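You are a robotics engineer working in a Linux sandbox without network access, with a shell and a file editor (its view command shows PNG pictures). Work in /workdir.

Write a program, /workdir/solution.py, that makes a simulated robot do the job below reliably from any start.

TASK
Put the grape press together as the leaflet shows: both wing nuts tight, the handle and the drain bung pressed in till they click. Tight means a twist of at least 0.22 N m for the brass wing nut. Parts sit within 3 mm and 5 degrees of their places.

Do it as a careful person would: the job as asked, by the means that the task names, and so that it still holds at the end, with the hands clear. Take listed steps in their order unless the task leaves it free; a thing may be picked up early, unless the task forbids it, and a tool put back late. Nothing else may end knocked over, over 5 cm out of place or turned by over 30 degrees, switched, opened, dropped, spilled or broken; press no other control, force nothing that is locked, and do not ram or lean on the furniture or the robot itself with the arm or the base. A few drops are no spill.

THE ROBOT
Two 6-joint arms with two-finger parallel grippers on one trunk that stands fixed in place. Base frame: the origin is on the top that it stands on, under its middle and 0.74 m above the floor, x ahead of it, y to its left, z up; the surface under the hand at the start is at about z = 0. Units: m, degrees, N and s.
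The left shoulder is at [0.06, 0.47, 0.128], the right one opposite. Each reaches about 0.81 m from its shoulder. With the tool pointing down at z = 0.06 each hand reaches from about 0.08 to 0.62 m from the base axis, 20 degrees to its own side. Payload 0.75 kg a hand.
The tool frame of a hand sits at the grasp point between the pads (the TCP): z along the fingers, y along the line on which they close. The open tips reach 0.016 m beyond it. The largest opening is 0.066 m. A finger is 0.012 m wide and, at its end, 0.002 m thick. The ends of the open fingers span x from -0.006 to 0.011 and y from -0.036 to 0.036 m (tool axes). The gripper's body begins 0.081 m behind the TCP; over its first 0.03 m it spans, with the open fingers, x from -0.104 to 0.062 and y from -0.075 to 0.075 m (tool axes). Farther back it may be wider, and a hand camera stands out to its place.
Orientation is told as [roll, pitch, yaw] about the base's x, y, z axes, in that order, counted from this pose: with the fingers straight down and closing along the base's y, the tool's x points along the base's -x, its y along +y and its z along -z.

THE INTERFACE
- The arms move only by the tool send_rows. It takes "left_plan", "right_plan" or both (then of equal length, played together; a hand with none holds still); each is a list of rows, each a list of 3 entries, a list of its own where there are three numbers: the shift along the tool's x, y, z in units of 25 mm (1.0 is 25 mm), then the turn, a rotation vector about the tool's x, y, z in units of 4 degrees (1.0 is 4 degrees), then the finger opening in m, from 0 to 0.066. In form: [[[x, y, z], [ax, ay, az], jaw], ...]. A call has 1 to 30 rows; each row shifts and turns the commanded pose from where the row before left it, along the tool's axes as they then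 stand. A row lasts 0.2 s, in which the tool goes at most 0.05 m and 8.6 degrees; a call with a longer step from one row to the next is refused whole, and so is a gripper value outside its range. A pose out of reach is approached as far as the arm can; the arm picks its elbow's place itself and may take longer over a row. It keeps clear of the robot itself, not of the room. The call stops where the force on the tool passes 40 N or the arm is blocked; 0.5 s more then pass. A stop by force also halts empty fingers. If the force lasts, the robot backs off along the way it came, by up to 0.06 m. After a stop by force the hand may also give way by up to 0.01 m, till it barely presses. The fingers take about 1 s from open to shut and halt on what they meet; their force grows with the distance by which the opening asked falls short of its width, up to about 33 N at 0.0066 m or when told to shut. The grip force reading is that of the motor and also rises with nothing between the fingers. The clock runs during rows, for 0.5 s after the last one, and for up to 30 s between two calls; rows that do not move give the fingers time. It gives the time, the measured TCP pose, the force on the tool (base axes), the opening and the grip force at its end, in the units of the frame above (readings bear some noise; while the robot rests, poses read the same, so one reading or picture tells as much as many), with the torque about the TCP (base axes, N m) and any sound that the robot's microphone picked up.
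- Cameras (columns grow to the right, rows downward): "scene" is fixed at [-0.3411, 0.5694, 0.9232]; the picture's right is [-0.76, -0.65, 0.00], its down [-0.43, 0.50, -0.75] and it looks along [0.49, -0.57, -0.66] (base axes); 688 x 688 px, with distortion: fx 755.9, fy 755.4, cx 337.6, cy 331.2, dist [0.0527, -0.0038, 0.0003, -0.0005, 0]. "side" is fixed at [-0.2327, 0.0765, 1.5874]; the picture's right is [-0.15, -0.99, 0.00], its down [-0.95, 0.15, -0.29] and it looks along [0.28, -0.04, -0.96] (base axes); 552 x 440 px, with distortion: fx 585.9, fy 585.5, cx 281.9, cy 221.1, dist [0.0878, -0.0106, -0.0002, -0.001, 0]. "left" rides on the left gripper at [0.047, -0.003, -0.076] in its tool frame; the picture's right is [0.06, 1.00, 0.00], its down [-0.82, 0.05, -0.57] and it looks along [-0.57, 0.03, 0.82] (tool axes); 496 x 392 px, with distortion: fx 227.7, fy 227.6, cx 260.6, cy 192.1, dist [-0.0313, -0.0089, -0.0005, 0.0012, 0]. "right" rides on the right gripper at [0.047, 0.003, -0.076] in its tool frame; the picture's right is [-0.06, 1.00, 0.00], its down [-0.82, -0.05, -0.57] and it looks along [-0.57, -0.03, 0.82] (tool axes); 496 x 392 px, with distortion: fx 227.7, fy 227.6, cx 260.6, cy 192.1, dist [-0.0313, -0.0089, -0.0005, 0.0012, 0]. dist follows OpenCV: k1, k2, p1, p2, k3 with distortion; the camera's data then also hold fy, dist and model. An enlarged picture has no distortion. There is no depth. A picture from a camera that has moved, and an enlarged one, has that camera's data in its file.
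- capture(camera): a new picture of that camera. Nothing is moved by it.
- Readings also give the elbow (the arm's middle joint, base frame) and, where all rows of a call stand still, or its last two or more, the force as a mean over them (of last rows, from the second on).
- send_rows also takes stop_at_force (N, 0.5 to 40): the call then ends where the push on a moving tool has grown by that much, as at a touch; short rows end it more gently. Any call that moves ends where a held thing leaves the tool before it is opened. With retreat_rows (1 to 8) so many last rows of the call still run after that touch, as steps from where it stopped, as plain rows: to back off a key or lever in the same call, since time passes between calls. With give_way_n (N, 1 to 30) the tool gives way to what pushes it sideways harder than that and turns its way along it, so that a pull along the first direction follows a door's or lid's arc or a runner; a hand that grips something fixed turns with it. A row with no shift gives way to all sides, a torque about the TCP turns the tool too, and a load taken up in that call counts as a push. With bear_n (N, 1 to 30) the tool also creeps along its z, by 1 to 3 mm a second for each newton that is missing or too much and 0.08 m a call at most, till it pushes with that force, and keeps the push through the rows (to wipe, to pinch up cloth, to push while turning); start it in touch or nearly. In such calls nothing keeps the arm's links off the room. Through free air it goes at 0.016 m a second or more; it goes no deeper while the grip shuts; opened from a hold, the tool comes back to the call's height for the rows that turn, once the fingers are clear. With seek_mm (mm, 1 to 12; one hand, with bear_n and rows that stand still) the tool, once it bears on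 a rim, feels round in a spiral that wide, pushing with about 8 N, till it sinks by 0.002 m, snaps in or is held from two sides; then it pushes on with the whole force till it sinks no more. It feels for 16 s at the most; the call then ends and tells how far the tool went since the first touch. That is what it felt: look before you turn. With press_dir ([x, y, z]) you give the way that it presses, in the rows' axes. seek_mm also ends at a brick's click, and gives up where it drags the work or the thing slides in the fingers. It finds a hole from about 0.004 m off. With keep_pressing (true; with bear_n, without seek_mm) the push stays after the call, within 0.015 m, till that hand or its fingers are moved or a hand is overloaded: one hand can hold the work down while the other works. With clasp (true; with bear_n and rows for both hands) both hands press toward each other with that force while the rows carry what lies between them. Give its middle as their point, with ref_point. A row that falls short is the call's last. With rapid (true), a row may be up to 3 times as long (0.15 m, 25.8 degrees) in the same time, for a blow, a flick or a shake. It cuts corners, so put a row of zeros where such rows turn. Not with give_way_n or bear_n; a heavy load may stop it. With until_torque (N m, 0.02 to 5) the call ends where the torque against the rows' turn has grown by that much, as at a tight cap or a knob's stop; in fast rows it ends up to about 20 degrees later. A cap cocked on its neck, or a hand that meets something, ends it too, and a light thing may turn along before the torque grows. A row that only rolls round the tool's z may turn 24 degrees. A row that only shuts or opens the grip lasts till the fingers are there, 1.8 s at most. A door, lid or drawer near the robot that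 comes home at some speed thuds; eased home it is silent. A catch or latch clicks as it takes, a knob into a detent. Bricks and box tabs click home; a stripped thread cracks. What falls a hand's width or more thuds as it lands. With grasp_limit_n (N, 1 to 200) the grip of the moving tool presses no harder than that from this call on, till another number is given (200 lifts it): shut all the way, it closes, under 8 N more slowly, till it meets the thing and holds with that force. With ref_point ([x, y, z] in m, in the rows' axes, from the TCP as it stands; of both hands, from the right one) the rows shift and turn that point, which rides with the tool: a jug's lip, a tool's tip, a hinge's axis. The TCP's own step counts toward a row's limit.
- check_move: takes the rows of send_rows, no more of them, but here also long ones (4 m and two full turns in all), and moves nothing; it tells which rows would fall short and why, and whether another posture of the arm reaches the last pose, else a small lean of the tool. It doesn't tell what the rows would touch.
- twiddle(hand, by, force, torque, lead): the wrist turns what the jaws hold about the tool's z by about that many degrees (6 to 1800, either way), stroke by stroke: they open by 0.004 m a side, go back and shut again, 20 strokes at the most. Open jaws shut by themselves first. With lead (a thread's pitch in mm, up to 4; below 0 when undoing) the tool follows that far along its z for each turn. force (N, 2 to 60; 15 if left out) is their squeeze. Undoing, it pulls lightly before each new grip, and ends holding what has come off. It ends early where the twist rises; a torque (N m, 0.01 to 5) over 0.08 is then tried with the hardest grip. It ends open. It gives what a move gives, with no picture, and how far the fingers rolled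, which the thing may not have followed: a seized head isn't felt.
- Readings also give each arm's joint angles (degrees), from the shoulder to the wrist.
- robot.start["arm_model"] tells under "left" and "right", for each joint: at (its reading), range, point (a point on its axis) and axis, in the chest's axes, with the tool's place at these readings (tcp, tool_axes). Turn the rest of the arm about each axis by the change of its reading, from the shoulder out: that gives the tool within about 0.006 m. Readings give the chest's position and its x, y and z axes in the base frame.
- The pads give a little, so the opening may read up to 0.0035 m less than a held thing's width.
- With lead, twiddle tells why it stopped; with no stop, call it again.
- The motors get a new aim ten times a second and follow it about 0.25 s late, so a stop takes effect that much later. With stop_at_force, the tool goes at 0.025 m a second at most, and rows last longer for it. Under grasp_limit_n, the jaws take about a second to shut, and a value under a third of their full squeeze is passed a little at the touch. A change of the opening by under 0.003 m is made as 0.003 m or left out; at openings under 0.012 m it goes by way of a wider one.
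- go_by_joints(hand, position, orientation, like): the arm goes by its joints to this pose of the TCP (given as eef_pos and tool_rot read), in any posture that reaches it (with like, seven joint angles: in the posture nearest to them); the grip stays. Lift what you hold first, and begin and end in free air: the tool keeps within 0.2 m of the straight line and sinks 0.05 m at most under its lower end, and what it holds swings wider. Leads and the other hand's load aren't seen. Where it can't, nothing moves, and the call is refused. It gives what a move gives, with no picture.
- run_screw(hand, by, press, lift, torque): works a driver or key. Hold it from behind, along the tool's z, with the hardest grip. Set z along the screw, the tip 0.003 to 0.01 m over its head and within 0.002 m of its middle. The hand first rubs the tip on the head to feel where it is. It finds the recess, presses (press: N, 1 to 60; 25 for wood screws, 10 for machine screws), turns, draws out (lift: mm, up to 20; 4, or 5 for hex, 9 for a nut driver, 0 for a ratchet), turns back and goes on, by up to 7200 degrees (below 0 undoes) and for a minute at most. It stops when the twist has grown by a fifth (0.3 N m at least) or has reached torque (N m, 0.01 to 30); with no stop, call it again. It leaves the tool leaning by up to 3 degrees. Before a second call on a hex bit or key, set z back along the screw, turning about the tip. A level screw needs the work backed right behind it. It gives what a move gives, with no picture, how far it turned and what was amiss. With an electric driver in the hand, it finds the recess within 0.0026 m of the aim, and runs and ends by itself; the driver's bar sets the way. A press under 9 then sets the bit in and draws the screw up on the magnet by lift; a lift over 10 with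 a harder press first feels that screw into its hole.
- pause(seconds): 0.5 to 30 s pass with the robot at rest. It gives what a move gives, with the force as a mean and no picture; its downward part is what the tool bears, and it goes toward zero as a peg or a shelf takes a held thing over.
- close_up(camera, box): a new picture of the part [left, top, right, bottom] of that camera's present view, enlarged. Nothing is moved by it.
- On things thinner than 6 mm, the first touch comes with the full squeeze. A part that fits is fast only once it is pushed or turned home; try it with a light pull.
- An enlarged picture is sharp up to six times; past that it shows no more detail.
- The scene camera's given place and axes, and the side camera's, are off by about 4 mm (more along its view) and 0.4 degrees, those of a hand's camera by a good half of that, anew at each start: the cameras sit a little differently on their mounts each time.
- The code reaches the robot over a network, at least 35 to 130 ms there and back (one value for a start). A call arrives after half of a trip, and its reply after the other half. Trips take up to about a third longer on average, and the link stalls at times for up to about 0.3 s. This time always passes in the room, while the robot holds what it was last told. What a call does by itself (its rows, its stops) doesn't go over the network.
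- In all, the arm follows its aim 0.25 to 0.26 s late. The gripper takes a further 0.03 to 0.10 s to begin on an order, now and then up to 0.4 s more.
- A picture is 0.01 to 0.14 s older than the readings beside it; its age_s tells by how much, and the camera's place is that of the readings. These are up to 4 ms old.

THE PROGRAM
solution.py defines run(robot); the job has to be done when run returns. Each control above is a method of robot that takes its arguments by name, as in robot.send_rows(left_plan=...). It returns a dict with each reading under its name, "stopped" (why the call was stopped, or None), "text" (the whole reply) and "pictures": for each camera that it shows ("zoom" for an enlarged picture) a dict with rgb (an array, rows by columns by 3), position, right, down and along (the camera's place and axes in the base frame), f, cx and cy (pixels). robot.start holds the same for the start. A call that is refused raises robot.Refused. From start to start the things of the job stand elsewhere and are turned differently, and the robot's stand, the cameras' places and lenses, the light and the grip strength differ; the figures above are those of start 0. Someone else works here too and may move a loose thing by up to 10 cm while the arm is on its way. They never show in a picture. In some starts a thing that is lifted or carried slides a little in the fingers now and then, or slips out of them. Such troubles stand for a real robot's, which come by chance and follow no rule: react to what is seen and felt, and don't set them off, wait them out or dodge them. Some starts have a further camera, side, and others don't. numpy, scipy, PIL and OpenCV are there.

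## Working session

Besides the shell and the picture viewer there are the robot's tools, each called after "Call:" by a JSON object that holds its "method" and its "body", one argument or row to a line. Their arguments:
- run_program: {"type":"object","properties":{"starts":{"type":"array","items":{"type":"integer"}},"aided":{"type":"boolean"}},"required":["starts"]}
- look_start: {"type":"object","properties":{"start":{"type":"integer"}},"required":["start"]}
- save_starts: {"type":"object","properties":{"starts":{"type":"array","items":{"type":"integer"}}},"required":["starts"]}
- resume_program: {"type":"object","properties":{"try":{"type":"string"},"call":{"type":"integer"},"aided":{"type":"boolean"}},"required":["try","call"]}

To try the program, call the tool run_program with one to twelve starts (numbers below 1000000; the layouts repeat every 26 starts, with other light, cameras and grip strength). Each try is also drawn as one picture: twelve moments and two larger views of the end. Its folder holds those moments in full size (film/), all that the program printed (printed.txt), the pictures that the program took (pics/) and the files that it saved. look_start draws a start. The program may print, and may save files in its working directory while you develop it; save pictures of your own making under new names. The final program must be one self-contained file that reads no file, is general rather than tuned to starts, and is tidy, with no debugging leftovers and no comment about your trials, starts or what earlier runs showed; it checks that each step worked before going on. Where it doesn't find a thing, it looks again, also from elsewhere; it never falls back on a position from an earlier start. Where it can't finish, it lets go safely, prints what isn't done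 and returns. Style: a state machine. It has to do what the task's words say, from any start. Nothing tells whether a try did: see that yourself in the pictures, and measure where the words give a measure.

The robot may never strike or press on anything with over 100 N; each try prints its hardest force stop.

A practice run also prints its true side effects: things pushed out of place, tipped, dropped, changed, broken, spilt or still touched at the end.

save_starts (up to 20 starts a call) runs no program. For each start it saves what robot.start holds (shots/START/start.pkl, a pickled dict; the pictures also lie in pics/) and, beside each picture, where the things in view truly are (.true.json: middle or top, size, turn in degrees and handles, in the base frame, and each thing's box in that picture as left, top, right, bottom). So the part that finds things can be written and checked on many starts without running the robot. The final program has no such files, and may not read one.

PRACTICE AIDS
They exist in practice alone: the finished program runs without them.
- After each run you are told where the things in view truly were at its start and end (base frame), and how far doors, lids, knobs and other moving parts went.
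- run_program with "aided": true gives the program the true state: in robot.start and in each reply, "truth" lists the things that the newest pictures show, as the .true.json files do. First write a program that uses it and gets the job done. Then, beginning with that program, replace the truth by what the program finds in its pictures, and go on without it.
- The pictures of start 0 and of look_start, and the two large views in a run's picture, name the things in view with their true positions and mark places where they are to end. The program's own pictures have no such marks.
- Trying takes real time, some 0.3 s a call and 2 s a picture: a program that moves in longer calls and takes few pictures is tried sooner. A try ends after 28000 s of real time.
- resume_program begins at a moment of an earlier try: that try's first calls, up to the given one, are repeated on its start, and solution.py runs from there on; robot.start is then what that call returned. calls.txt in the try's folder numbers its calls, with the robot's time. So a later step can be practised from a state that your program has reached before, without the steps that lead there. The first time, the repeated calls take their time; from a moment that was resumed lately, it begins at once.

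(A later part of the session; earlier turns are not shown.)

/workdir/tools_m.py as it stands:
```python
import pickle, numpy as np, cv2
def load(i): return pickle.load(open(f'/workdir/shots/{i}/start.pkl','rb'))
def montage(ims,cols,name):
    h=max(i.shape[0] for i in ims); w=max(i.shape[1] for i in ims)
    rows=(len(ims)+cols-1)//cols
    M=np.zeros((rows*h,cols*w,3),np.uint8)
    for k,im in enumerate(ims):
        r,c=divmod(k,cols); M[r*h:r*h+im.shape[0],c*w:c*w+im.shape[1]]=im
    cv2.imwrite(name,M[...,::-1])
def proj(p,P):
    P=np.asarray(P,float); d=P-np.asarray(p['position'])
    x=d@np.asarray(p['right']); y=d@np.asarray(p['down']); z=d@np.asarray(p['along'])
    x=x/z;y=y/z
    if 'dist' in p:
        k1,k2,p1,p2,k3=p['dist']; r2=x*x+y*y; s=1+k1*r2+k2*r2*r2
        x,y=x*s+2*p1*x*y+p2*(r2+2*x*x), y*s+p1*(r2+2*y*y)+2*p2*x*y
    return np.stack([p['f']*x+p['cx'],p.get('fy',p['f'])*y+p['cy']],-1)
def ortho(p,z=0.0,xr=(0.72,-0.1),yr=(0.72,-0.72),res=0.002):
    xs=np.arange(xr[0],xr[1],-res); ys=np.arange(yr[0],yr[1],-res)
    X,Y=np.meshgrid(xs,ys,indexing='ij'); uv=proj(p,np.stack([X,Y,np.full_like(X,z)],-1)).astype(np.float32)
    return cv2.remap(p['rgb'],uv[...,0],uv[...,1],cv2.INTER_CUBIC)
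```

```bash
cd /workdir && cat src/k_job.py
```

```text
# ---------------------------------------------------------------- the state machine

SEATS = SLOTS + [HOOP_SEAT, TOP_SEAT, FOLLOWER_SEAT, BEAM_SEAT] + NUT_SEATS + [HANDLE_SEAT, BUNG_SEAT]
SEARCH_STEPS = [(0, 0), (0, 0)] + [(r * math.cos(2.4 * k), r * math.sin(2.4 * k)) for k, r in enumerate(np.linspace(1.2, 3, 10))]
LEDGES = [(STAVE, STAVE_TOP_Z), (BEAM, SHOULDER_Z + 16)]      # parts of the press on which a dropped part may land
TIGHT = 0.22        # N m
PATIENCE = 15       # setbacks and detours at one seat


class Job(Hands):
    """Each state is a method that returns the next state."""

    def __init__(self, robot):
        super().__init__(robot)
        self.state, self.seat, self.plan, self.finished = "look", None, None, []
        self.setbacks = self.mishaps = self.pressings = 0

    def step(self):
        try:
            self.state = getattr(self, self.state)()
        except (Setback, Stopped, self.robot.Refused) as trouble:
            print(f"Setback in {self.state}: {trouble}"[:70])
            LOG('SETBACK', self.state, self.seat and self.seat.name, str(trouble)[:60], [f.name for f in traceback.extract_tb(trouble.__traceback__)][2:5])  #D
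            self.setbacks += 1
            self.state = "recover" if self.setbacks < PATIENCE + 6 else "done" if self.state == "stop" else "stop"

    def open_seats(self):
        return [seat for seat in SEATS if seat not in self.finished]

    @property
    def part(self):
        """The part that is at the present seat."""
        return next((thing for thing in self.things if thing.seat is self.seat), None)

    def seated_pose(self, part):
        """The pose that a part has when it is home, turned as near as may be to the one it has."""
        T = self.base.T @ part.seat.T
        if part.kind is NUT or not part.kind.turns:
            return T @ flat_pose(0, 0, yaw_of(inverse(T) @ part.T))
        return min(part.kind.alike(T), key=lambda T: norm(offset(T, part.T)[3:]))

    def look(self):
        self.rise()
        self.go_high(self.arms[1], self.home(self.arms[1]))
        self.survey(SURVEY_SPOTS)
        for arm in self.arms:
            arm.white = np.median([picture.white for picture in self.pictures if picture.arm is arm], 0)
        self.find_base()
        for arm in self.arms:
            self.calibrate(arm)
            self.go_high(arm, self.home(arm))
        self.find_things()
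        LOG('found', [(t.kind.name, t.centre.round(3).tolist()) for t in self.things if t.kind is not STAVE])  #D
        SAVE(self, 'found')  #D
        return "choose"

    def choose(self):
        seats = self.open_seats()
        if not seats or self.setbacks > PATIENCE:
            return "stop"
        if self.lost:
            return "search"
        self.seat, self.plan = seats[0], None
        if self.part:
            return "reach_nut" if self.seat.kind is NUT else "press"
        if not self.loose(self.seat.kind):
            raise Setback(f"no {self.seat.kind.name} was found")
        for seat in seats:
            for thing in self.loose(seat.kind) if seat.kind is not self.seat.kind else ():
                if self.crowds(thing) if seat is BEAM_SEAT else self.will_be_shut_in(thing):
                    self.plan, _ = self.relay(thing, self.leaves(seat, self.solids(thing)), self.spots, 8)
                    if self.plan:
                        return "take"
        self.plan, leaves = self.share_out([seat for seat in seats if seat.kind is self.seat.kind])
        thing, cost = self.plan.thing, self.plan.cost
        least = cheapest(leaves).cost + cheapest(self.takes(thing)).cost
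        for tight in (False, True):
            if cost > max(6, least + (9 if tight else 2)):
                first, both = self.relay(thing, leaves, self.tight_spots if tight else self.spots)
                if first and both + 2 < cost:
                    self.plan, cost = first, both
        if self.plan.cost >= NEVER:
            self.plan = self.pick_up(thing, self.takes(thing))
        if self.plan.cost >= NEVER:
            self.lose(thing, thing.centre)
            raise Setback(f"no way to take the {thing.kind.name}")
        return "take"

    def take(self):
        plan = self.plan
        arm, thing, grip = plan.arm, plan.thing, plan.grip
        LOG('==', self.seat.name if plan.rest is None else 'relay ' + plan.thing.kind.name, plan.arm.hand, 'grip', plan.thing.kind.grips.index(plan.grip), plan.cost, plan.take.T[:3, 3], plan.leave.T is not None and plan.leave.T[:3, 3])  #D
        thing.failures.update({(arm, grip): 1.0, arm: 0.5})
        balls = carried_balls(thing.kind, inverse(grip.T), grip.width)
        if any_path(arm, plan.take.lifted, plan.leave.lifted, balls, self.solids(thing)) is None:
            self.attempts[self.seat, arm, grip] += 2 * (plan.rest is None)
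            raise Setback(f"no free path for the {thing.kind.name}")
        self.mishaps = 0
        self.grasp(arm, thing, grip, plan.take)
        self.attempts[self.seat, arm, grip] += plan.rest is None
        return self.errand()

    def errand(self):
        """The state that deals with the part in the hand."""
        return "set_aside" if self.plan.leave.T is None or self.mishaps > 2 else "insert" if self.plan.rest is None else "put_down"

    def has_slid(self):
        """Looks at the held part, and tells whether it sits too far off for the plan to hold good."""
        self.see_hold(self.arm)
        slip = offset(self.plan.grip.T, inverse(self.hold))
        return norm(slip[:3]) > 8 * MM or norm(slip[3:]) > 10 * DEG

    def put_down(self):
        arm, stop = self.plan.arm, self.plan.leave
        for arrived in (False, True):
            with contextlib.suppress(Setback):
                if self.has_slid():
                    return "set_aside"
            if not arrived:
                self.go(arm, self.posture_for(arm, raised(stop.T, LIFT), stop.lifted))
        self.bring(arm, raised(stop.T, 5 * MM), 0.3)
        left = self.bring(arm, raised(stop.T, -4 * MM), 0.12, learn=False)
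        LOG('down', left * 1e3)  #D
        self.let_go(arm, self.plan.grip.opening)
        self.plan.thing.T = self.plan.rest
        self.plan.thing.failures.clear()
        self.setbacks += 1
        return "choose"

    def insert(self):
        arm, stop, seat = self.plan.arm, self.plan.leave, self.seat
        in_base = inverse(self.base.T) @ stop.T
        path = self.route(arm, stop.lifted)
        path = path[:self.open_view(arm, path) + 1]
        arm.clicked, self.pressings, drifts = False, 0, []
        for step in SEARCH_STEPS:
            self.travel(arm, path)
            if self.has_slid() or seat.kind is NUT and arm.width < 37.5 * MM:
                return "replan"
            self.go(arm, self.posture_for(arm, raised(stop.T, seat.lift), stop.lifted))
            goal = self.see_press(arm, stop.T[:3, 3] if seat.kind in (NUT, BUNG) else None) @ in_base
            goal = pose(goal[:3, 3], stop.T[:3, :3])
            aside = np.r_[step, 0] * MM - 0.8 * np.mean(drifts or [0], 0)
            if (self.plug if seat is BUNG_SEAT else self.lower)(arm, seat, goal, aside):
                return "start_thread" if seat.kind is NUT else "release"
            if seat.kind is STAVE:
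                drifts.append((arm.tool @ self.hold - goal)[:3, 3] * (1, 1, 0) - aside)
            self.bring(arm, raised(goal, seat.lift), 0.3, learn=False)
            path = self.route(arm, path[-1])
        self.mishaps += 3
        raise Setback(f"the {seat.name} does not go in")

    def replan(self):
        """Suits the way into the seat to how the part now sits in the fingers."""
        plan = self.plan
        plan.grip = plan.grip.at(inverse(self.hold))
        stop = self.leave(plan.arm, plan.grip, self.seat, self.solids(self.held))
        LOG('replan', stop.cost)  #D
        if stop.cost > 6 or self.seat.kind is NUT:
            return "set_aside"
        plan.leave = stop
        return "insert"

    def lower(self, arm, seat, goal, aside):
        """Lowers the held part past each height at which it may catch; tells whether it got all the way down."""
        points = place(self.hold, seat.kind.balls[:, :3])
        err = lambda: f6(offset(goal, arm.tool @ self.hold))  #D
        over = raised(shifted(goal, aside), seat.gates[0] + 3 * MM) @ inverse(self.hold)
        for again in range(4):
            if again:
                self.bring(arm, raised(goal, seat.lift + 6 * MM), 0.3)
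            if arm.settle(over, points, 0.6 * MM, *((5, 0.15) if seat.kind is NUT else ())) < 2.1 * MM:
                break
        LOG('over', err())  #D
        for gate in seat.gates:
            if gate is not seat.gates[0]:
                self.bring(arm, raised(goal, gate + 3 * MM), 0.25, learn=False)
                LOG('above %.0f' % (gate * 1e3), err())  #D
            if not self.pass_gate(arm, seat, shifted(raised(goal, gate), aside)):
                return False
        if seat.slide:
            return True
        if seat is FOLLOWER_SEAT:
            self.bring(arm, raised(goal, 4 * MM), 0.2, learn=False)
            arm.settle(raised(goal, 2 * MM) @ inverse(self.hold), points, 0.8 * MM, 2)
            return self.bring(arm, raised(goal, -1 * MM), 0.12, learn=False) < 5 * MM
        if seat is BEAM_SEAT:
            for height in np.linspace(seat.gates[0] - 11 * MM, -3 * MM, 4):
                if self.bring(arm, raised(goal, height), 0.2, learn=False) > 6 * MM:
                    break
            LOG('down', err())  #D
            return True
        left = self.bring(arm, raised(goal, -3 * MM), 0.2, learn=False) - 3 * MM
        LOG('down', err())  #D
        return left < 4 * MM or seat.clicks

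    def pass_gate(self, arm, seat, gate):
        """Works the held part down past the pose `gate`, swaying it where it catches."""
        err = lambda: f6(offset(gate, arm.tool @ self.hold))  #D
        bursts, force, sway = {STAVE: (0, 0, 0), NUT: (1, 2, 2.5 * MM)}.get(seat.kind, (3, 3, 4.5 * MM))
        self.bring(arm, raised(gate, -(5 if seat.kind is STAVE else 4) * MM), 0.12, learn=False)
        LOG('gate', err())  #D
        hold = self.hold
        for burst in range(bursts + 1):
            if bursts:
                self.see_hold(arm)
            height = self.height_over(arm, gate)
            if -3 * MM < height < -1.2 * MM:
                height = self.bring(arm, raised(gate, -7 * MM), 0.12, learn=False) - 6 * MM
                LOG('more', err())  #D
            wedged = seat is BEAM_SEAT and norm(offset(hold, self.hold)[[3, 5]]) > 1.5 * DEG
            if height < -3 * MM or burst == bursts or wedged:
                beside = norm(offset(gate, arm.tool @ self.hold)[:2])
                return height < -3 * MM and (seat.kind is not NUT or beside < 4 * MM)
            arm.push = -UP * force, self.hold[:3, 3]
            with contextlib.suppress(Stopped):
                arm.sway_to(raised(gate, -1 * MM) @ inverse(self.hold), self.hold[:3, 3], sway, sway / 0.17 * bool(seat.kind.turns))
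            arm.push = None
            LOG('sway', err())  #D

    def plug(self, arm, seat, goal, aside):
        """Feels for the spout's top beside the drain, then tries the drain; tells whether the bung sank into it."""
        rim, points = raised(goal, seat.gates[0]), place(self.hold, BUNG.balls[:, :3])

        def touch(T):
            self.bring(arm, raised(T, 5 * MM), 0.25)
            arm.settle(raised(T, 4 * MM) @ inverse(self.hold), points, 0.5 * MM, 4, 0.25)
            LOG('over', f6(offset(T, arm.tool @ self.hold)))  #D
            self.bring(arm, raised(T, -7 * MM), 0.1, learn=False)
            LOG('touch', f6(offset(T, arm.tool @ self.hold)))  #D
            return (arm.tool @ self.hold - T)[2, 3]
        beside = shifted(rim, self.base.T[:3, :3] @ (-9 * MM, 7 * MM * arm.side, 0))
        top = touch(beside)
        self.bring(arm, raised(beside, 5 * MM), 0.25, learn=False)
        ray = rim[:3, 3] - arm.camera(arm.reading)[:3, 3]
        sank = touch(shifted(rim, aside + ray / ray[2] * top)) < -1.5 * MM
        SNAP(self, 'plug')  #D
        if sank:
            self.lean_on(arm, 6)
        return sank

    def lean_on(self, arm, force):
        """Lets the hand bear down from where it is, till its next move."""
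        arm.push = -UP * force, PINCH * MM
        arm.follow([arm.q, arm.q], learn=False)
        arm.push = None

    def release(self):
        part = self.held
        self.let_go(self.arm, self.plan.grip.release)
        part.seat = self.seat
        if not self.seat.clicks:
            part.T = self.seated_pose(part)
        return "check"

    def refit_in_seat(self, arm, part):
        """Fits a part that may have come to rest anywhere on the way down to its seat."""
        self.refit(arm, part, 1.5, 1.5, 2, self.seat.way_down(self.seated_pose(part)), 0.48 if part.kind is BEAM else 0.4)

    def check(self):
        """Looks whether the part is home, and has it pressed down if it stands too high."""
        arm, part = self.arm, self.part
        self.refit_in_seat(arm, part)
        home, points = self.seated_pose(part), part.kind.balls[:, :3]
        high = (place(part.T, points) - place(home, points))[:, 2].max()
        LOG('seated', f6(offset(home, part.T)), 'high', high * 1e3, arm.clicked)  #D
        if self.pressings < 4 and (high > 2.8 * MM or self.seat.clicks and not arm.clicked):
            return "press"
        if high > 2.8 * MM and not arm.clicked:
            part.seat = None
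            raise Setback(f"the {self.seat.name} stands too high")
        if self.seat is TOP_SEAT and self.pressings < 5 and norm((part.T - home)[:2, 3]) > 1.7 * MM:
            return "centre"
        part.T = home
        return self.finish()

    def finish(self):
        self.finished.append(self.seat)
        self.setbacks = 0
        return "choose"

    def centre(self):
        """Pinches the top hoop's rim and moves it, with the staves that lean under it, over the middle of the base."""
        part, self.pressings = self.part, self.pressings + 2
        home, solids = self.seated_pose(part), self.solids(part, *self.all(STAVE))
        poses = [T for T in TOP.alike(home) if abs(T[:2, 0] @ unit((part.T - home)[:2, 3])) > 0.8]
        arm, grip, stop = min(((arm, grip, best_stop(arm, grip, poses, 0.005, solids, grip.opening, grip.cost))
                               for arm, grip in self.ways(TOP)), key=lambda way: way[2].cost)
        if stop.cost >= NEVER:
            return "check"
        self.move(arm, stop.back, grip.opening)
        self.refit(arm, part, 1.5, 1.5, 2)
        tool, aside = shifted(stop.T @ grip.T, -0.7 * MM * stop.T[:3, 0]), (part.T - home)[:3, 3] * (1, 1, 0)
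        self.line(arm, shifted(tool, aside))
        arm.settle(shifted(tool, aside), PINCH[None] * MM, 0.8 * MM)
        arm.set_jaw(0)
        LOG('centre', arm.hand, aside * 1e3, f6(offset(tool, arm.tool)), 'w', arm.width * 1e3)  #D
        arm.settle(tool, PINCH[None] * MM, 0.6 * MM)
        LOG('centred', f6(offset(tool, arm.tool)))  #D
        arm.set_jaw(grip.opening)
        self.line(arm, stop.T @ grip.T @ pose(-Z * BACK_OFF), 0.4)
        return "check"

    def way_to_press(self, part):
        """The arm, the grip and the stop with which to press a part home where it stands highest."""
        home, solids, ways = self.seated_pose(part), self.solids(part), []
        for arm, grip in itertools.product(self.arms, part.kind.presses):
            point = place(grip.T, grip.pinch)
            rises = [(T, (place(part.T @ inverse(home) @ T, point) - place(T, point))[2]) for T in part.kind.alike(home)]
            most = max(rise for _, rise in rises)
            poses = [T for T, rise in rises if rise > most - 1.5 * MM]
            surcharge = grip.cost + self.attempts[self.seat, arm, grip]
            ways.append((arm, grip, best_stop(arm, grip, poses, max(0.0, most) + LIFT, solids, grip.opening, surcharge, 0.01)))
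        return min(ways, key=lambda way: way[2].cost)

    def press(self):
        """Presses the part down with the shut fingertips, or with a grip on it."""
        part = self.part
        arm, grip, stop = self.way_to_press(part)
        if stop.cost >= NEVER:
            part.seat = None if self.setbacks > 1 else part.seat
            raise Setback(f"no way to press the {part.kind.name}")
        LOG('press', arm.hand, part.kind.presses.index(grip), stop.cost, stop.at / DEG)  #D
        self.attempts[self.seat, arm, grip] += 0.3
        arm.clicked, before = self.arm.clicked, part.T
        self.move(arm, stop.lifted, grip.opening)
        self.open_to_look(arm)
        self.refit_in_seat(arm, part)
        if abs(part.T[2, 3] - before[2, 3]) > 8 * MM:
            return "check"
        arm.set_jaw(grip.opening)
        home = stop.T @ grip.T
        tool = shifted(home, place(part.T @ inverse(self.seated_pose(part)) @ home, grip.pinch) - place(home, grip.pinch))
        self.line(arm, raised(tool, 5 * MM))
        arm.settle(raised(tool, 0 if grip.width else 4 * MM), grip.pinch[None])
        arm.set_jaw(0)
        self.pressings += 1
        with contextlib.suppress(Stopped):
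            if self.seat.clicks:
                self.press_to_click(arm, tool, grip.pinch)
            else:
                self.push_down(arm, tool, grip.pinch, (tool - home)[2, 3] + 4 * MM)
        arm.push = None
        if grip.width:
            arm.follow([arm.q, arm.q], learn=False, relax=False)
            arm.set_jaw(grip.opening)
        self.line(arm, raised(tool, LIFT), learn=False)
        self.open_to_look(arm)
        return "check"

    def push_down(self, arm, tool, tip, depth):
        """Lowers the tool step by step for as long as the part under it gives way, swaying it where it catches."""
        for down in np.linspace(0, depth, 2 + int(depth / 0.01))[1:]:
            aim = raised(tool, -down)
            self.line(arm, aim, 0.15, learn=False)
            LOG('push', down * 1e3, f6(offset(aim, arm.tool)), 'w', arm.width * 1e3)  #D
            if (arm.tool - aim)[2, 3] > 9 * MM:
                arm.push = -UP * 4, tip
                arm.sway_to(raised(aim, (arm.tool - aim)[2, 3] - 2 * MM), tip, 4.5 * MM)
                arm.push = None
                LOG('swayed', f6(offset(aim, arm.tool)))  #D
                if (arm.tool - aim)[2, 3] > 9 * MM:
                    break

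    def press_to_click(self, arm, tool, tip):
        self.line(arm, raised(tool, -1 * MM), 0.12, learn=False)
        q = arm.solve(tool, arm.q)
        for force in (range(6, 34, 3), (9, 18, 27, 36), (10, 25, 44))[min(self.pressings - 1, 2)]:
            arm.push = -UP * force, tip
            arm.track(np.array([q, q]), learn=False, relax=False, sinking=True)
            LOG(force, (place(arm.tool, tip) - place(tool, tip)) * 1e3, arm.force)  #D
            if arm.clicked:
                break

    # wing nuts

    def start_thread(self):
        """Gives the nut on its stud a first half turn, unless the hand leans too much for that, and lets it go."""
        arm, nut = self.arm, self.held
        upright = arm.tool[2, 2] < -math.cos(7 * DEG)
        self.lean_on(arm, 2)
        axis, before = place(arm.tool, self.hold[:3, 3]), arm.q[5]
        if upright:
            arm.roll(STROKE, 10 * DEG)
        self.let_go(arm, OPEN, 0 if upright else NUT_BACK_OFF)
        nut.seat, nut.T = self.seat, flat_pose(*axis[:2], yaw_of(nut.T), axis[2])
        if not upright:
            return "reach_nut"
        arm.roll(before - arm.q[5], 20 * DEG)
        return "screw"

    def over_nut(self, arm, nut):
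        """The posture in which a stroke begins: upright, or leaning a little where the arm is stretched."""
        T = flat_pose(*nut.T[:2, 3], yaw_of(nut.T), nut.T[2, 3])
        pinch, outward = place(T, Z * 13 * MM), unit((T[:3, 3] - arm.shoulder) * (1, 1, 0))
        for lean in range(5):
            leaning = pose(pinch, turn(np.cross(outward, UP) * lean * DEG)) @ pose(-pinch)
            found = [q for alike in NUT.alike(T) for q in arm.postures(leaning @ alike @ NUT.grips[0].T) if q[4] > 0]
            if found and (found[0][2] > 50 * DEG or lean == 4):
                return min(found, key=lambda q: q[5])
        raise Setback("the wing nut is out of reach")

    def reach_nut(self):
        nut = self.part
        arm = min(self.arms, key=lambda arm: abs(norm(nut.T[:2, 3] - arm.shoulder[:2]) - 0.4))
        q = self.over_nut(arm, nut)
        self.move(arm, arm.solve(arm.forward(q) @ pose(-Z * NUT_BACK_OFF * 1.5), q), OPEN)
        return "screw"

    def screw(self):
        arm, nut = self.arm, self.part
        friction, heights = [], []
        for _ in range(24):
            known = nut.T
            self.refit(arm, nut, 1.5, 1.0)
            if heights and norm((nut.T - known)[:2, 3]) > 4 * MM:
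                nut.T = pose(known[:3, 3], nut.T[:3, :3])
                raise Setback("the hand has been pushed off the wing nut")
            heights.append(nut.T[2, 3] - self.seated_pose(nut)[2, 3])
            LOG('nut', f6(offset(self.seated_pose(nut), nut.T)))  #D
            if len(heights) > 9 and min(heights[-2:]) > max(heights[-10:-6]) - 1 * MM:
                break
            q = self.over_nut(arm, nut)
            arm.follow([arm.q, q], 0.6)
            loose = heights[-1] > self.seat.slide - 2.5 * MM
            arm.settle(arm.forward(q), tolerance=1.0 * MM, tries=6 if loose else 2, height=0.3)
            arm.set_jaw(0)
            if arm.width < 0.034:
                raise Setback("the fingers missed the wings")
            if heights[-1] > self.seat.slide - 1.2 * MM:
                self.lean_on(arm, 2)
            before = arm.q[5]
            stopped = arm.roll(min(STROKE, JOINT_MAX[5] - arm.reading[5]), 10 * DEG, until_torque=0.15)
            LOG('rolled %.0f' % ((arm.q[5] - before) / DEG), 'twist', arm.twist, arm.force, 'w', arm.width * 1e3, 'q3', arm.q[2] / DEG)  #D
            twist = self.tighten(arm) - np.median(friction or [0.1]) if stopped else 0.0
            friction += [] if stopped else [arm.twist]
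            nut.T = spun(nut.T, nut.T[:3, 3], before - arm.q[5])
            arm.set_jaw(OPEN)
            if twist > TIGHT + 0.04:
                self.refit(arm, nut, 1.5, 1.0)
                LOG('tight', twist, f6(offset(self.seated_pose(nut), nut.T)))  #D
                if nut.T[2, 3] - self.seated_pose(nut)[2, 3] < 2.5 * MM:
                    nut.T = self.seated_pose(nut)
                    self.line(arm, arm.tool @ pose(-Z * NUT_BACK_OFF), 0.4)
                    return self.finish()
            arm.roll(before - arm.q[5], 20 * DEG)
        raise Setback(f"the {self.seat.name} does not get tight")

    def tighten(self, arm):
        """Turns on in small steps while the twist grows, and tells the most that it came to."""
        twists = [-1.0]
        for _ in range(9):
            arm.roll(2 * DEG, 1 * DEG)
            twists.append(arm.twist)
            if twists[-1] > 2 * TIGHT or TIGHT < twists[-1] < max(twists[:-1]) + 0.01:
                break
        LOG('twists', np.array(twists[1:]), arm.width * 1e3)  #D
        return max(twists)

    # setbacks

    def recover(self):
        """Gets the hand clear, and goes on with what it holds or sets that aside."""
        arm = self.arm
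        arm.push = None
        if not self.things:
            return "look"
        if self.held:
            arm.set_jaw(0)
            SNAP(self, 'held')  #D
            if arm.width < 2 * MM or arm.dropped:
                self.lose(self.held, arm.tool[:3, 3])
        if not self.held:
            arm.set_jaw(max(arm.jaw, arm.width + 8 * MM))
            self.back_off(arm, -arm.tool[:3, 2])
            SNAP(self, 'recover')  #D
            return "choose"
        self.mishaps += 1
        T, seat = arm.tool @ self.hold, self.base.T @ self.seat.T
        depth = seat[2, 3] + self.seat.slide + self.seat.lift - T[2, 3]
        if norm((T - seat)[:2, 3]) < 15 * MM and depth > 0:
            self.bring(arm, raised(T, depth), 0.25, learn=False)
        else:
            self.back_off(arm, UP)
        return self.errand()

    def set_aside(self):
        """Finds the held part a free place on the bench; where the hand is in the way, it is let go from just above."""
        arm, thing, options = self.arm, self.held, []
        kind, grip, solids = thing.kind, self.plan.grip.at(inverse(self.hold)), self.solids(thing)
        handy = arm.shoulder[:2] + (0.28, -0.1 * arm.side) + np.random.uniform(-0.05, 0.05, 2)
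        for rise, (rank, (rest, tip)) in itertools.product(np.array([0, 6, 14, 26]) * MM, enumerate(kind.set_downs)):
            if not clears_bench(kind, grip, raised(rest @ tip, rise)):
                continue
            spots = sorted(self.spots(thing, (rest, tip), 0.025), key=lambda spot: norm(spot[0][:2, 3] - handy))
            surcharge = rank + 3 * (rest is not kind.rests[0]) + rise / 0.003
            for index, (T, _) in enumerate(spots[:200]):
                stop = best_stop(arm, grip, kind.alike(raised(T @ tip, rise)), LIFT, solids, grip.opening, surcharge)
                options.append(Transfer(arm, thing, grip, Stop(0, lifted=arm.q), stop, T))
                if cheapest(options).leave.cost < 1.5 + index / 20:
                    break
            if options and cheapest(options).leave.cost < 6:
                break
        if not options or cheapest(options).cost >= NEVER:
            raise Setback(f"no place for the {kind.name}")
        self.plan, self.mishaps = cheapest(options), 0
        LOG('aside', self.plan.leave.cost, self.plan.leave.T[:3, 3])  #D
        return "put_down"

    def search(self):
        """Looks for a lost thing around where it was last seen, then all over the bench."""
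        thing, near = self.lost[0]
        for arm in self.arms:
            self.move(arm, self.home(arm), OPEN)
        rounds, guesses, self.pictures = [(SURVEY_SPOTS, BENCH)], [], []
        if near is not None:
            rounds.insert(0, ([near[:2] + 0.09 * d[:2] for d in around(4)], (near[:2] - 0.2, near[:2] + 0.2)))
            guesses = [thing.T] + self.seat.way_down(self.base.T @ self.seat.T) * (thing.kind is self.seat.kind)
        for targets, area in rounds:
            self.survey(np.add(targets, np.random.uniform(-0.03, 0.03, np.shape(targets))))
            KEEP(self, thing, near)  #D
            poses = self.likely_poses(thing.kind, area) + guesses
            while poses:
                apart = [norm((place(T, thing.kind.centre) - place(poses[0], thing.kind.centre))[:2]) for T in poses]
                if self.confirm(thing, [T for T, distance in zip(poses, apart) if distance < 0.015]):
                    return "choose"
                poses = [T for T, distance in zip(poses, apart) if distance >= 0.015]
            guesses = []
        self.setbacks += 3
        raise Setback(f"the {thing.kind.name} is not to be found")

    def likely_poses(self, kind, area):
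        """Where the present pictures seem to show a stray part: on an area of the bench, or on top of the press."""
        views, middle, poses = [self.view(picture) for picture in self.pictures], self.base.T[:2, 3], []
        ledges = [z * MM for other, z in LEDGES if any(thing.seat for thing in self.all(other))]
        for level, bounds in [(0.0, area)] + [(z, (middle - 0.12, middle + 0.12)) for z in ledges]:
            survey = Survey(views, bounds)
            for other in self.things:
                if not level or other.kind is kind or not (other.seat or other is self.base):
                    survey.explain(other.kind.mesh, other.T)
            found = survey.find(kind, [raised(rest, level) for rest in kind.all_rests])
            LOG('search', kind.name, level, [(round(score, 2), place(T, kind.centre), T[:3, 2]) for score, T in found if score])  #D
            poses += [T for score, T in found if score > (0.4 if level else 0.2)]
        return poses

    def confirm(self, thing, poses):
        """Looks closely whether a lost thing lies in one of some poses at one place, or askew there, and notes it if so."""
        guess, fit = Thing(thing.kind, poses[0]), Fit(poses[0])
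        arm = self.arm = self.arms[int(guess.centre[1] < 0)]
        if self.hover(arm, guess.centre):
            flipped = [spun(T, place(T, thing.kind.centre), math.pi) for T in poses[1:] if abs(T[2, 2]) < 0.7]
            fit = self.sight(arm, guess, 6, 1.5, 1.2, poses[1:] + flipped, enough=1)
            if fit.share < 0.5:
                askew = self.sight(arm, guess, 6, 7, 8 if thing.kind.radius > 0.04 else 2, poses[1:] + flipped, enough=1)
                fit = askew if askew.share > fit.share + 0.07 else fit
        self.go_high(arm, self.home(arm))
        if fit.share < 0.4 or fit.count < 100:
            return False
        low = place(fit.T, thing.kind.mesh.corners)[:, 2].min()
        guess.T = raised(fit.T, -low * (low < 4 * MM))
        if self.seat and thing.kind is self.seat.kind and fit.T[2, 2] > 0.9:
            guess.seat = self.seat if norm((guess.centre - place(self.base.T, self.seat.T[:3, 3]))[:2]) < 6 * MM else None
        self.things.append(guess)
        self.lost.pop(0)
        return True

    def stop(self):
        """Sets down what a hand may still hold, and takes both hands clear."""
        if self.held:
            arm = self.arm
            path = arm.straight(arm.q, raised(arm.tool, -place(arm.tool @ self.hold, self.held.kind.balls[:, :3])[:, 2].min()))
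            with contextlib.suppress(Stopped):
                arm.follow(path or [arm.q, arm.q], 0.15, stop_at_force=20)
            self.let_go(arm, OPEN)
        for arm in self.arms[::-1] if self.arm is self.arms[1] else self.arms:
            self.arm = arm
            self.go(arm, self.home(arm), OPEN)
        return "done"


def run(robot):
    job = Job(robot)
    while job.state != "done":
        job.step()
    for seat in job.open_seats():
        print("Not done:", seat.name)
```

```bash
cd /workdir && ls runs | tail -12 && ls runs/056_start235 && cat tmp/endv.py && cat hooks.py && cat x_all.py && cat lg sb
```

```text
055_start225
055_start226
056_start233
056_start235
056_start238
056_start241
056_start245
056_start248
056_start251
056_start252
056_start254
056_start258
calls.txt
film
film.png
log.txt
pics
printed.txt
s
solution.py
states.txt
v
import sys,glob,cv2,numpy as np
from tools_m import montage
# endv.py RUN [starts]: end view crop + last nut, handle and bung fits
run=sys.argv[1]; ims=[]
ds=[f'/workdir/runs/{run}_start{s}' for s in sys.argv[2:]] or sorted(glob.glob(f'/workdir/runs/{run}_start*'))
for d in ds:
    f=sorted(glob.glob(d+'/film/*.png'))
    if not f: continue
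    im=cv2.imread(f[-1])[...,::-1].astype(int)
    red=(im[...,0]>1.9*im[...,1]+12)&(im[...,0]>1.9*im[...,2]+12)&(abs(im[...,1]-im[...,2])<14)
    b=cv2.blur(red.astype(np.float32),(61,61)); y,x=np.unravel_index(b.argmax(),b.shape)
    x=np.clip(x,70,im.shape[1]-70); y=np.clip(y-12,70,im.shape[0]-70)
    c=cv2.resize((255*(im[y-70:y+70,x-70:x+70]/255.)**.7).astype(np.uint8),(300,300),interpolation=cv2.INTER_CUBIC)
    cv2.putText(c,d.split('start')[-1],(3,16),0,.55,(0,0,255),2); ims.append(c)
montage(ims,5,'/workdir/tmp/a.png'); print(len(ims))

# ---- dev hooks
import pickle,time,sys,types,io,os,traceback,glob
np.set_printoptions(precision=2,suppress=True,linewidth=220)
class DEV: f=None; calls=0; t=0; n=0; pics=True; first=0
def f6(v): return '[%s|%s]'%(' '.join('%.1f'%x for x in v[:3]*1e3),' '.join('%.1f'%x for x in v[3:]/DEG))
def LOG(*a):
    if DEV.f: print('%d %.0f'%(DEV.calls,DEV.t),*[('%.2f'%x if isinstance(x,float) else x) for x in a],file=DEV.f,flush=True)
def raw(p): return dict(rgb=p.rgb,f=p.f[0],fy=p.f[1],cx=p.centre[0],cy=p.centre[1],camera=p.camera,hand=p.arm.hand if p.arm else None,reading=p.reading,width=p.width,white=p.white,**({} if p.dist is None else dict(dist=p.dist)))
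def SHOW(tag,view,*placed):
    if not (DEV.f and DEV.pics): return
    pic=view.picture; im=(255*(pic.rgb/255.)**.7).astype(np.uint8).copy()
    for (m,T),col in zip(placed,[(0,255,255),(0,255,0),(255,0,255)]*9):
        o=view.outline(m,T,spacing=4.)
        for u in np.round(view.pixels(T,o.points)).astype(int): cv2.circle(im,(int(u[0]),int(u[1])),0,col,-1)
    os.makedirs('v',exist_ok=True); name='v/%04d_%s'%(DEV.calls,tag.replace(' ','_'))
    cv2.imwrite(name+'.jpg',im[...,::-1],[cv2.IMWRITE_JPEG_QUALITY,92])
    np.savez(name+'.npz',cam=inverse(view.to_camera),Ts=[T for m,T in placed],f=pic.f,c=pic.centre,dist=[] if pic.dist is None else pic.dist,white=pic.white,width=pic.width or 0,
             tool=pic.arm.forward(pic.reading+pic.arm.offsets) if pic.arm else np.eye(4),jpg=cv2.imencode('.jpg',pic.rgb,[cv2.IMWRITE_JPEG_QUALITY,97,cv2.IMWRITE_JPEG_SAMPLING_FACTOR,cv2.IMWRITE_JPEG_SAMPLING_FACTOR_444])[1])
class Proxy:
    def __init__(self,r): self.r=r; self.start=r.start; self.Refused=r.Refused
    def __getattr__(self,n):
        f=getattr(self.r,n)
        def g(**k):
            DEV.calls+=1; out=f(**k); DEV.t=out.get('t',DEV.t)
            txt=out.get('text','')
            snd=[l for l in txt.split('\n') if 'sound' in l.lower() or 'microphone' in l.lower() or 'heard' in l.lower()]
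            if out.get('stopped') or snd or n in('twiddle',): LOG('!!',n,str(out.get('stopped')).replace('the force on the tool passed its limit at','F').replace('(the readings are from after the stop)','').replace('the commanded pose is now the measured one','cmd=meas')[:230],snd,[out[h+'_joint angles'][3] for h in HANDS], txt[:400].replace('\n',' / ') if n=='twiddle' else '')
            odd=[l for l in txt.split('\n') if l and not l.startswith(('t:','left_','right_','chest','heard','stopped','stops so far')) and 'joints allow' not in l]
            if odd and n not in('capture','close_up'): LOG('??',n,[l[:260] for l in odd])
            return out
        return g
def _kinds(): return {n:v for n,v in globals().items() if isinstance(v,Kind)}
def SAVE(obj,tag):
    if not DEV.f: return
    K={id(v):('k',n) for n,v in _kinds().items()}
    for n,v in _kinds().items():
        K[id(v.mesh)]=('m',n)
        for i,g in enumerate(v.grips): K[id(g)]=('g',n,i)
    for i,v in enumerate(SEATS): K[id(v)]=('s',i)
    class P(pickle.Pickler):
        def persistent_id(s,o):
            if isinstance(o,Proxy): return ('r',0)
            if isinstance(o,type) and globals().get(o.__name__) is o and o.__module__==Kind.__module__: return ('c',o.__name__)
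            return K.get(id(o))
    os.makedirs('s',exist_ok=True)
    f=os.path.abspath('s/%04d_%s.pkl'%(DEV.calls,tag.replace(' ','_')))
    P(open(f,'wb')).dump(obj); r=max((a.reply for a in obj.arms),key=lambda r:r['t'])
    open('states.txt','a').write('%s %.2f %.4f\n'%(os.path.basename(f),r['t'],r['left_eef_pos'][0]+r['right_eef_pos'][1]))
def RESTORE(path,robot):
    class U(pickle.Unpickler):
        def persistent_load(s,p): return robot if p[0]=='r' else SEATS[p[1]] if p[0]=='s' else globals()[p[1]].grips[p[2]] if p[0]=='g' else globals()[p[1]].mesh if p[0]=='m' else globals()[p[1]]
    DEV.calls=int(os.path.basename(path)[:4])
    return U(open(path,'rb')).load()
def begin(robot):
    DEV.f=open('log.txt','w'); cv2.setNumThreads(1); return Proxy(robot)
def RESUME(robot):
    """the saved state whose time is nearest to robot.start's"""
    t=robot.start['t']; best=None
    for d0,l in [(os.path.dirname(p),l) for p in sorted(glob.glob('/workdir/runs/*/states.txt')) for l in open(p)]:
        f,tt,w=l.split(); f=d0+'/s/'+f
        d=abs(float(tt)-t)+100*abs(float(w)-robot.start['left_eef_pos'][0]-robot.start['right_eef_pos'][1])
        if os.path.exists(f) and (best is None or d<=best[0]): best=(d,f)
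    LOG('resume',best); c=RESTORE(best[1],robot)
    for a in c.arms: a.robot=robot
    return c
def SNAP(c,tag):
    if not DEV.f: return
    os.makedirs('v',exist_ok=True); a=c.arm
    ims=[a.photo().rgb]+[c.fixed_photo(n).rgb for n in c.fixed_cameras[:1]]
    for k,im in enumerate(ims): cv2.imwrite('v/%04d_snap_%s%d.jpg'%(DEV.calls,tag,k),(255*(im/255.)**.7).astype(np.uint8)[...,::-1])
    LOG('snap',tag,a.hand,a.tool[:3,3],'w',a.width*1e3)
def KEEP(c,thing,near):
    if not DEV.f: return
    r=[(a.reply,a.lens) for a in c.arms]; pics=c.pictures; c.pictures=[]; c.kept=[raw(p) for p in pics]
    for a in c.arms: a.reply={k:v for k,v in a.reply.items() if k!='pictures'}
    SAVE(c,'search'); c.pictures=pics; c.kept=None
def drive(robot,seats=None,limit=4000):
    robot=begin(robot); c=Job(robot); t0=time.process_time()
    if seats: SEATS[:]=seats
    try:
        while c.state!='done' and DEV.t<limit:
            if c.state=='stop' and c.open_seats() and c.calibration:
                LOG('SKIP',c.seat.name); print('SKIP',c.seat.name); SAVE(c,'skip')
                if c.held: c.step()
                c.lost=[]; c.finished.append(c.open_seats()[0]); c.setbacks=0; c.state='choose'
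            c.step()
    except Exception: LOG(traceback.format_exc()); print('CRASH',traceback.format_exc()[-150:])
    LOG('END',len(c.finished),'cpu',time.process_time()-t0); print('END',len(c.finished),'t %.0f'%DEV.t)

def run(robot): drive(robot)
#!/bin/bash
grep -v '^  ' /workdir/runs/$1/log.txt | sed -e 's/ sd \[[^]]*\]//' | cut -c1-${2:-110}
#!/bin/bash
# sb RUN n_before [max] [width]: context of setbacks
grep -v '^  ' /workdir/runs/$1/log.txt | sed -e 's/ sd \[[^]]*\]//' -e 's/np.float64//g' | grep -B${2:-4} -m${3:-3} SETBACK | cut -c1-${4:-170}
```

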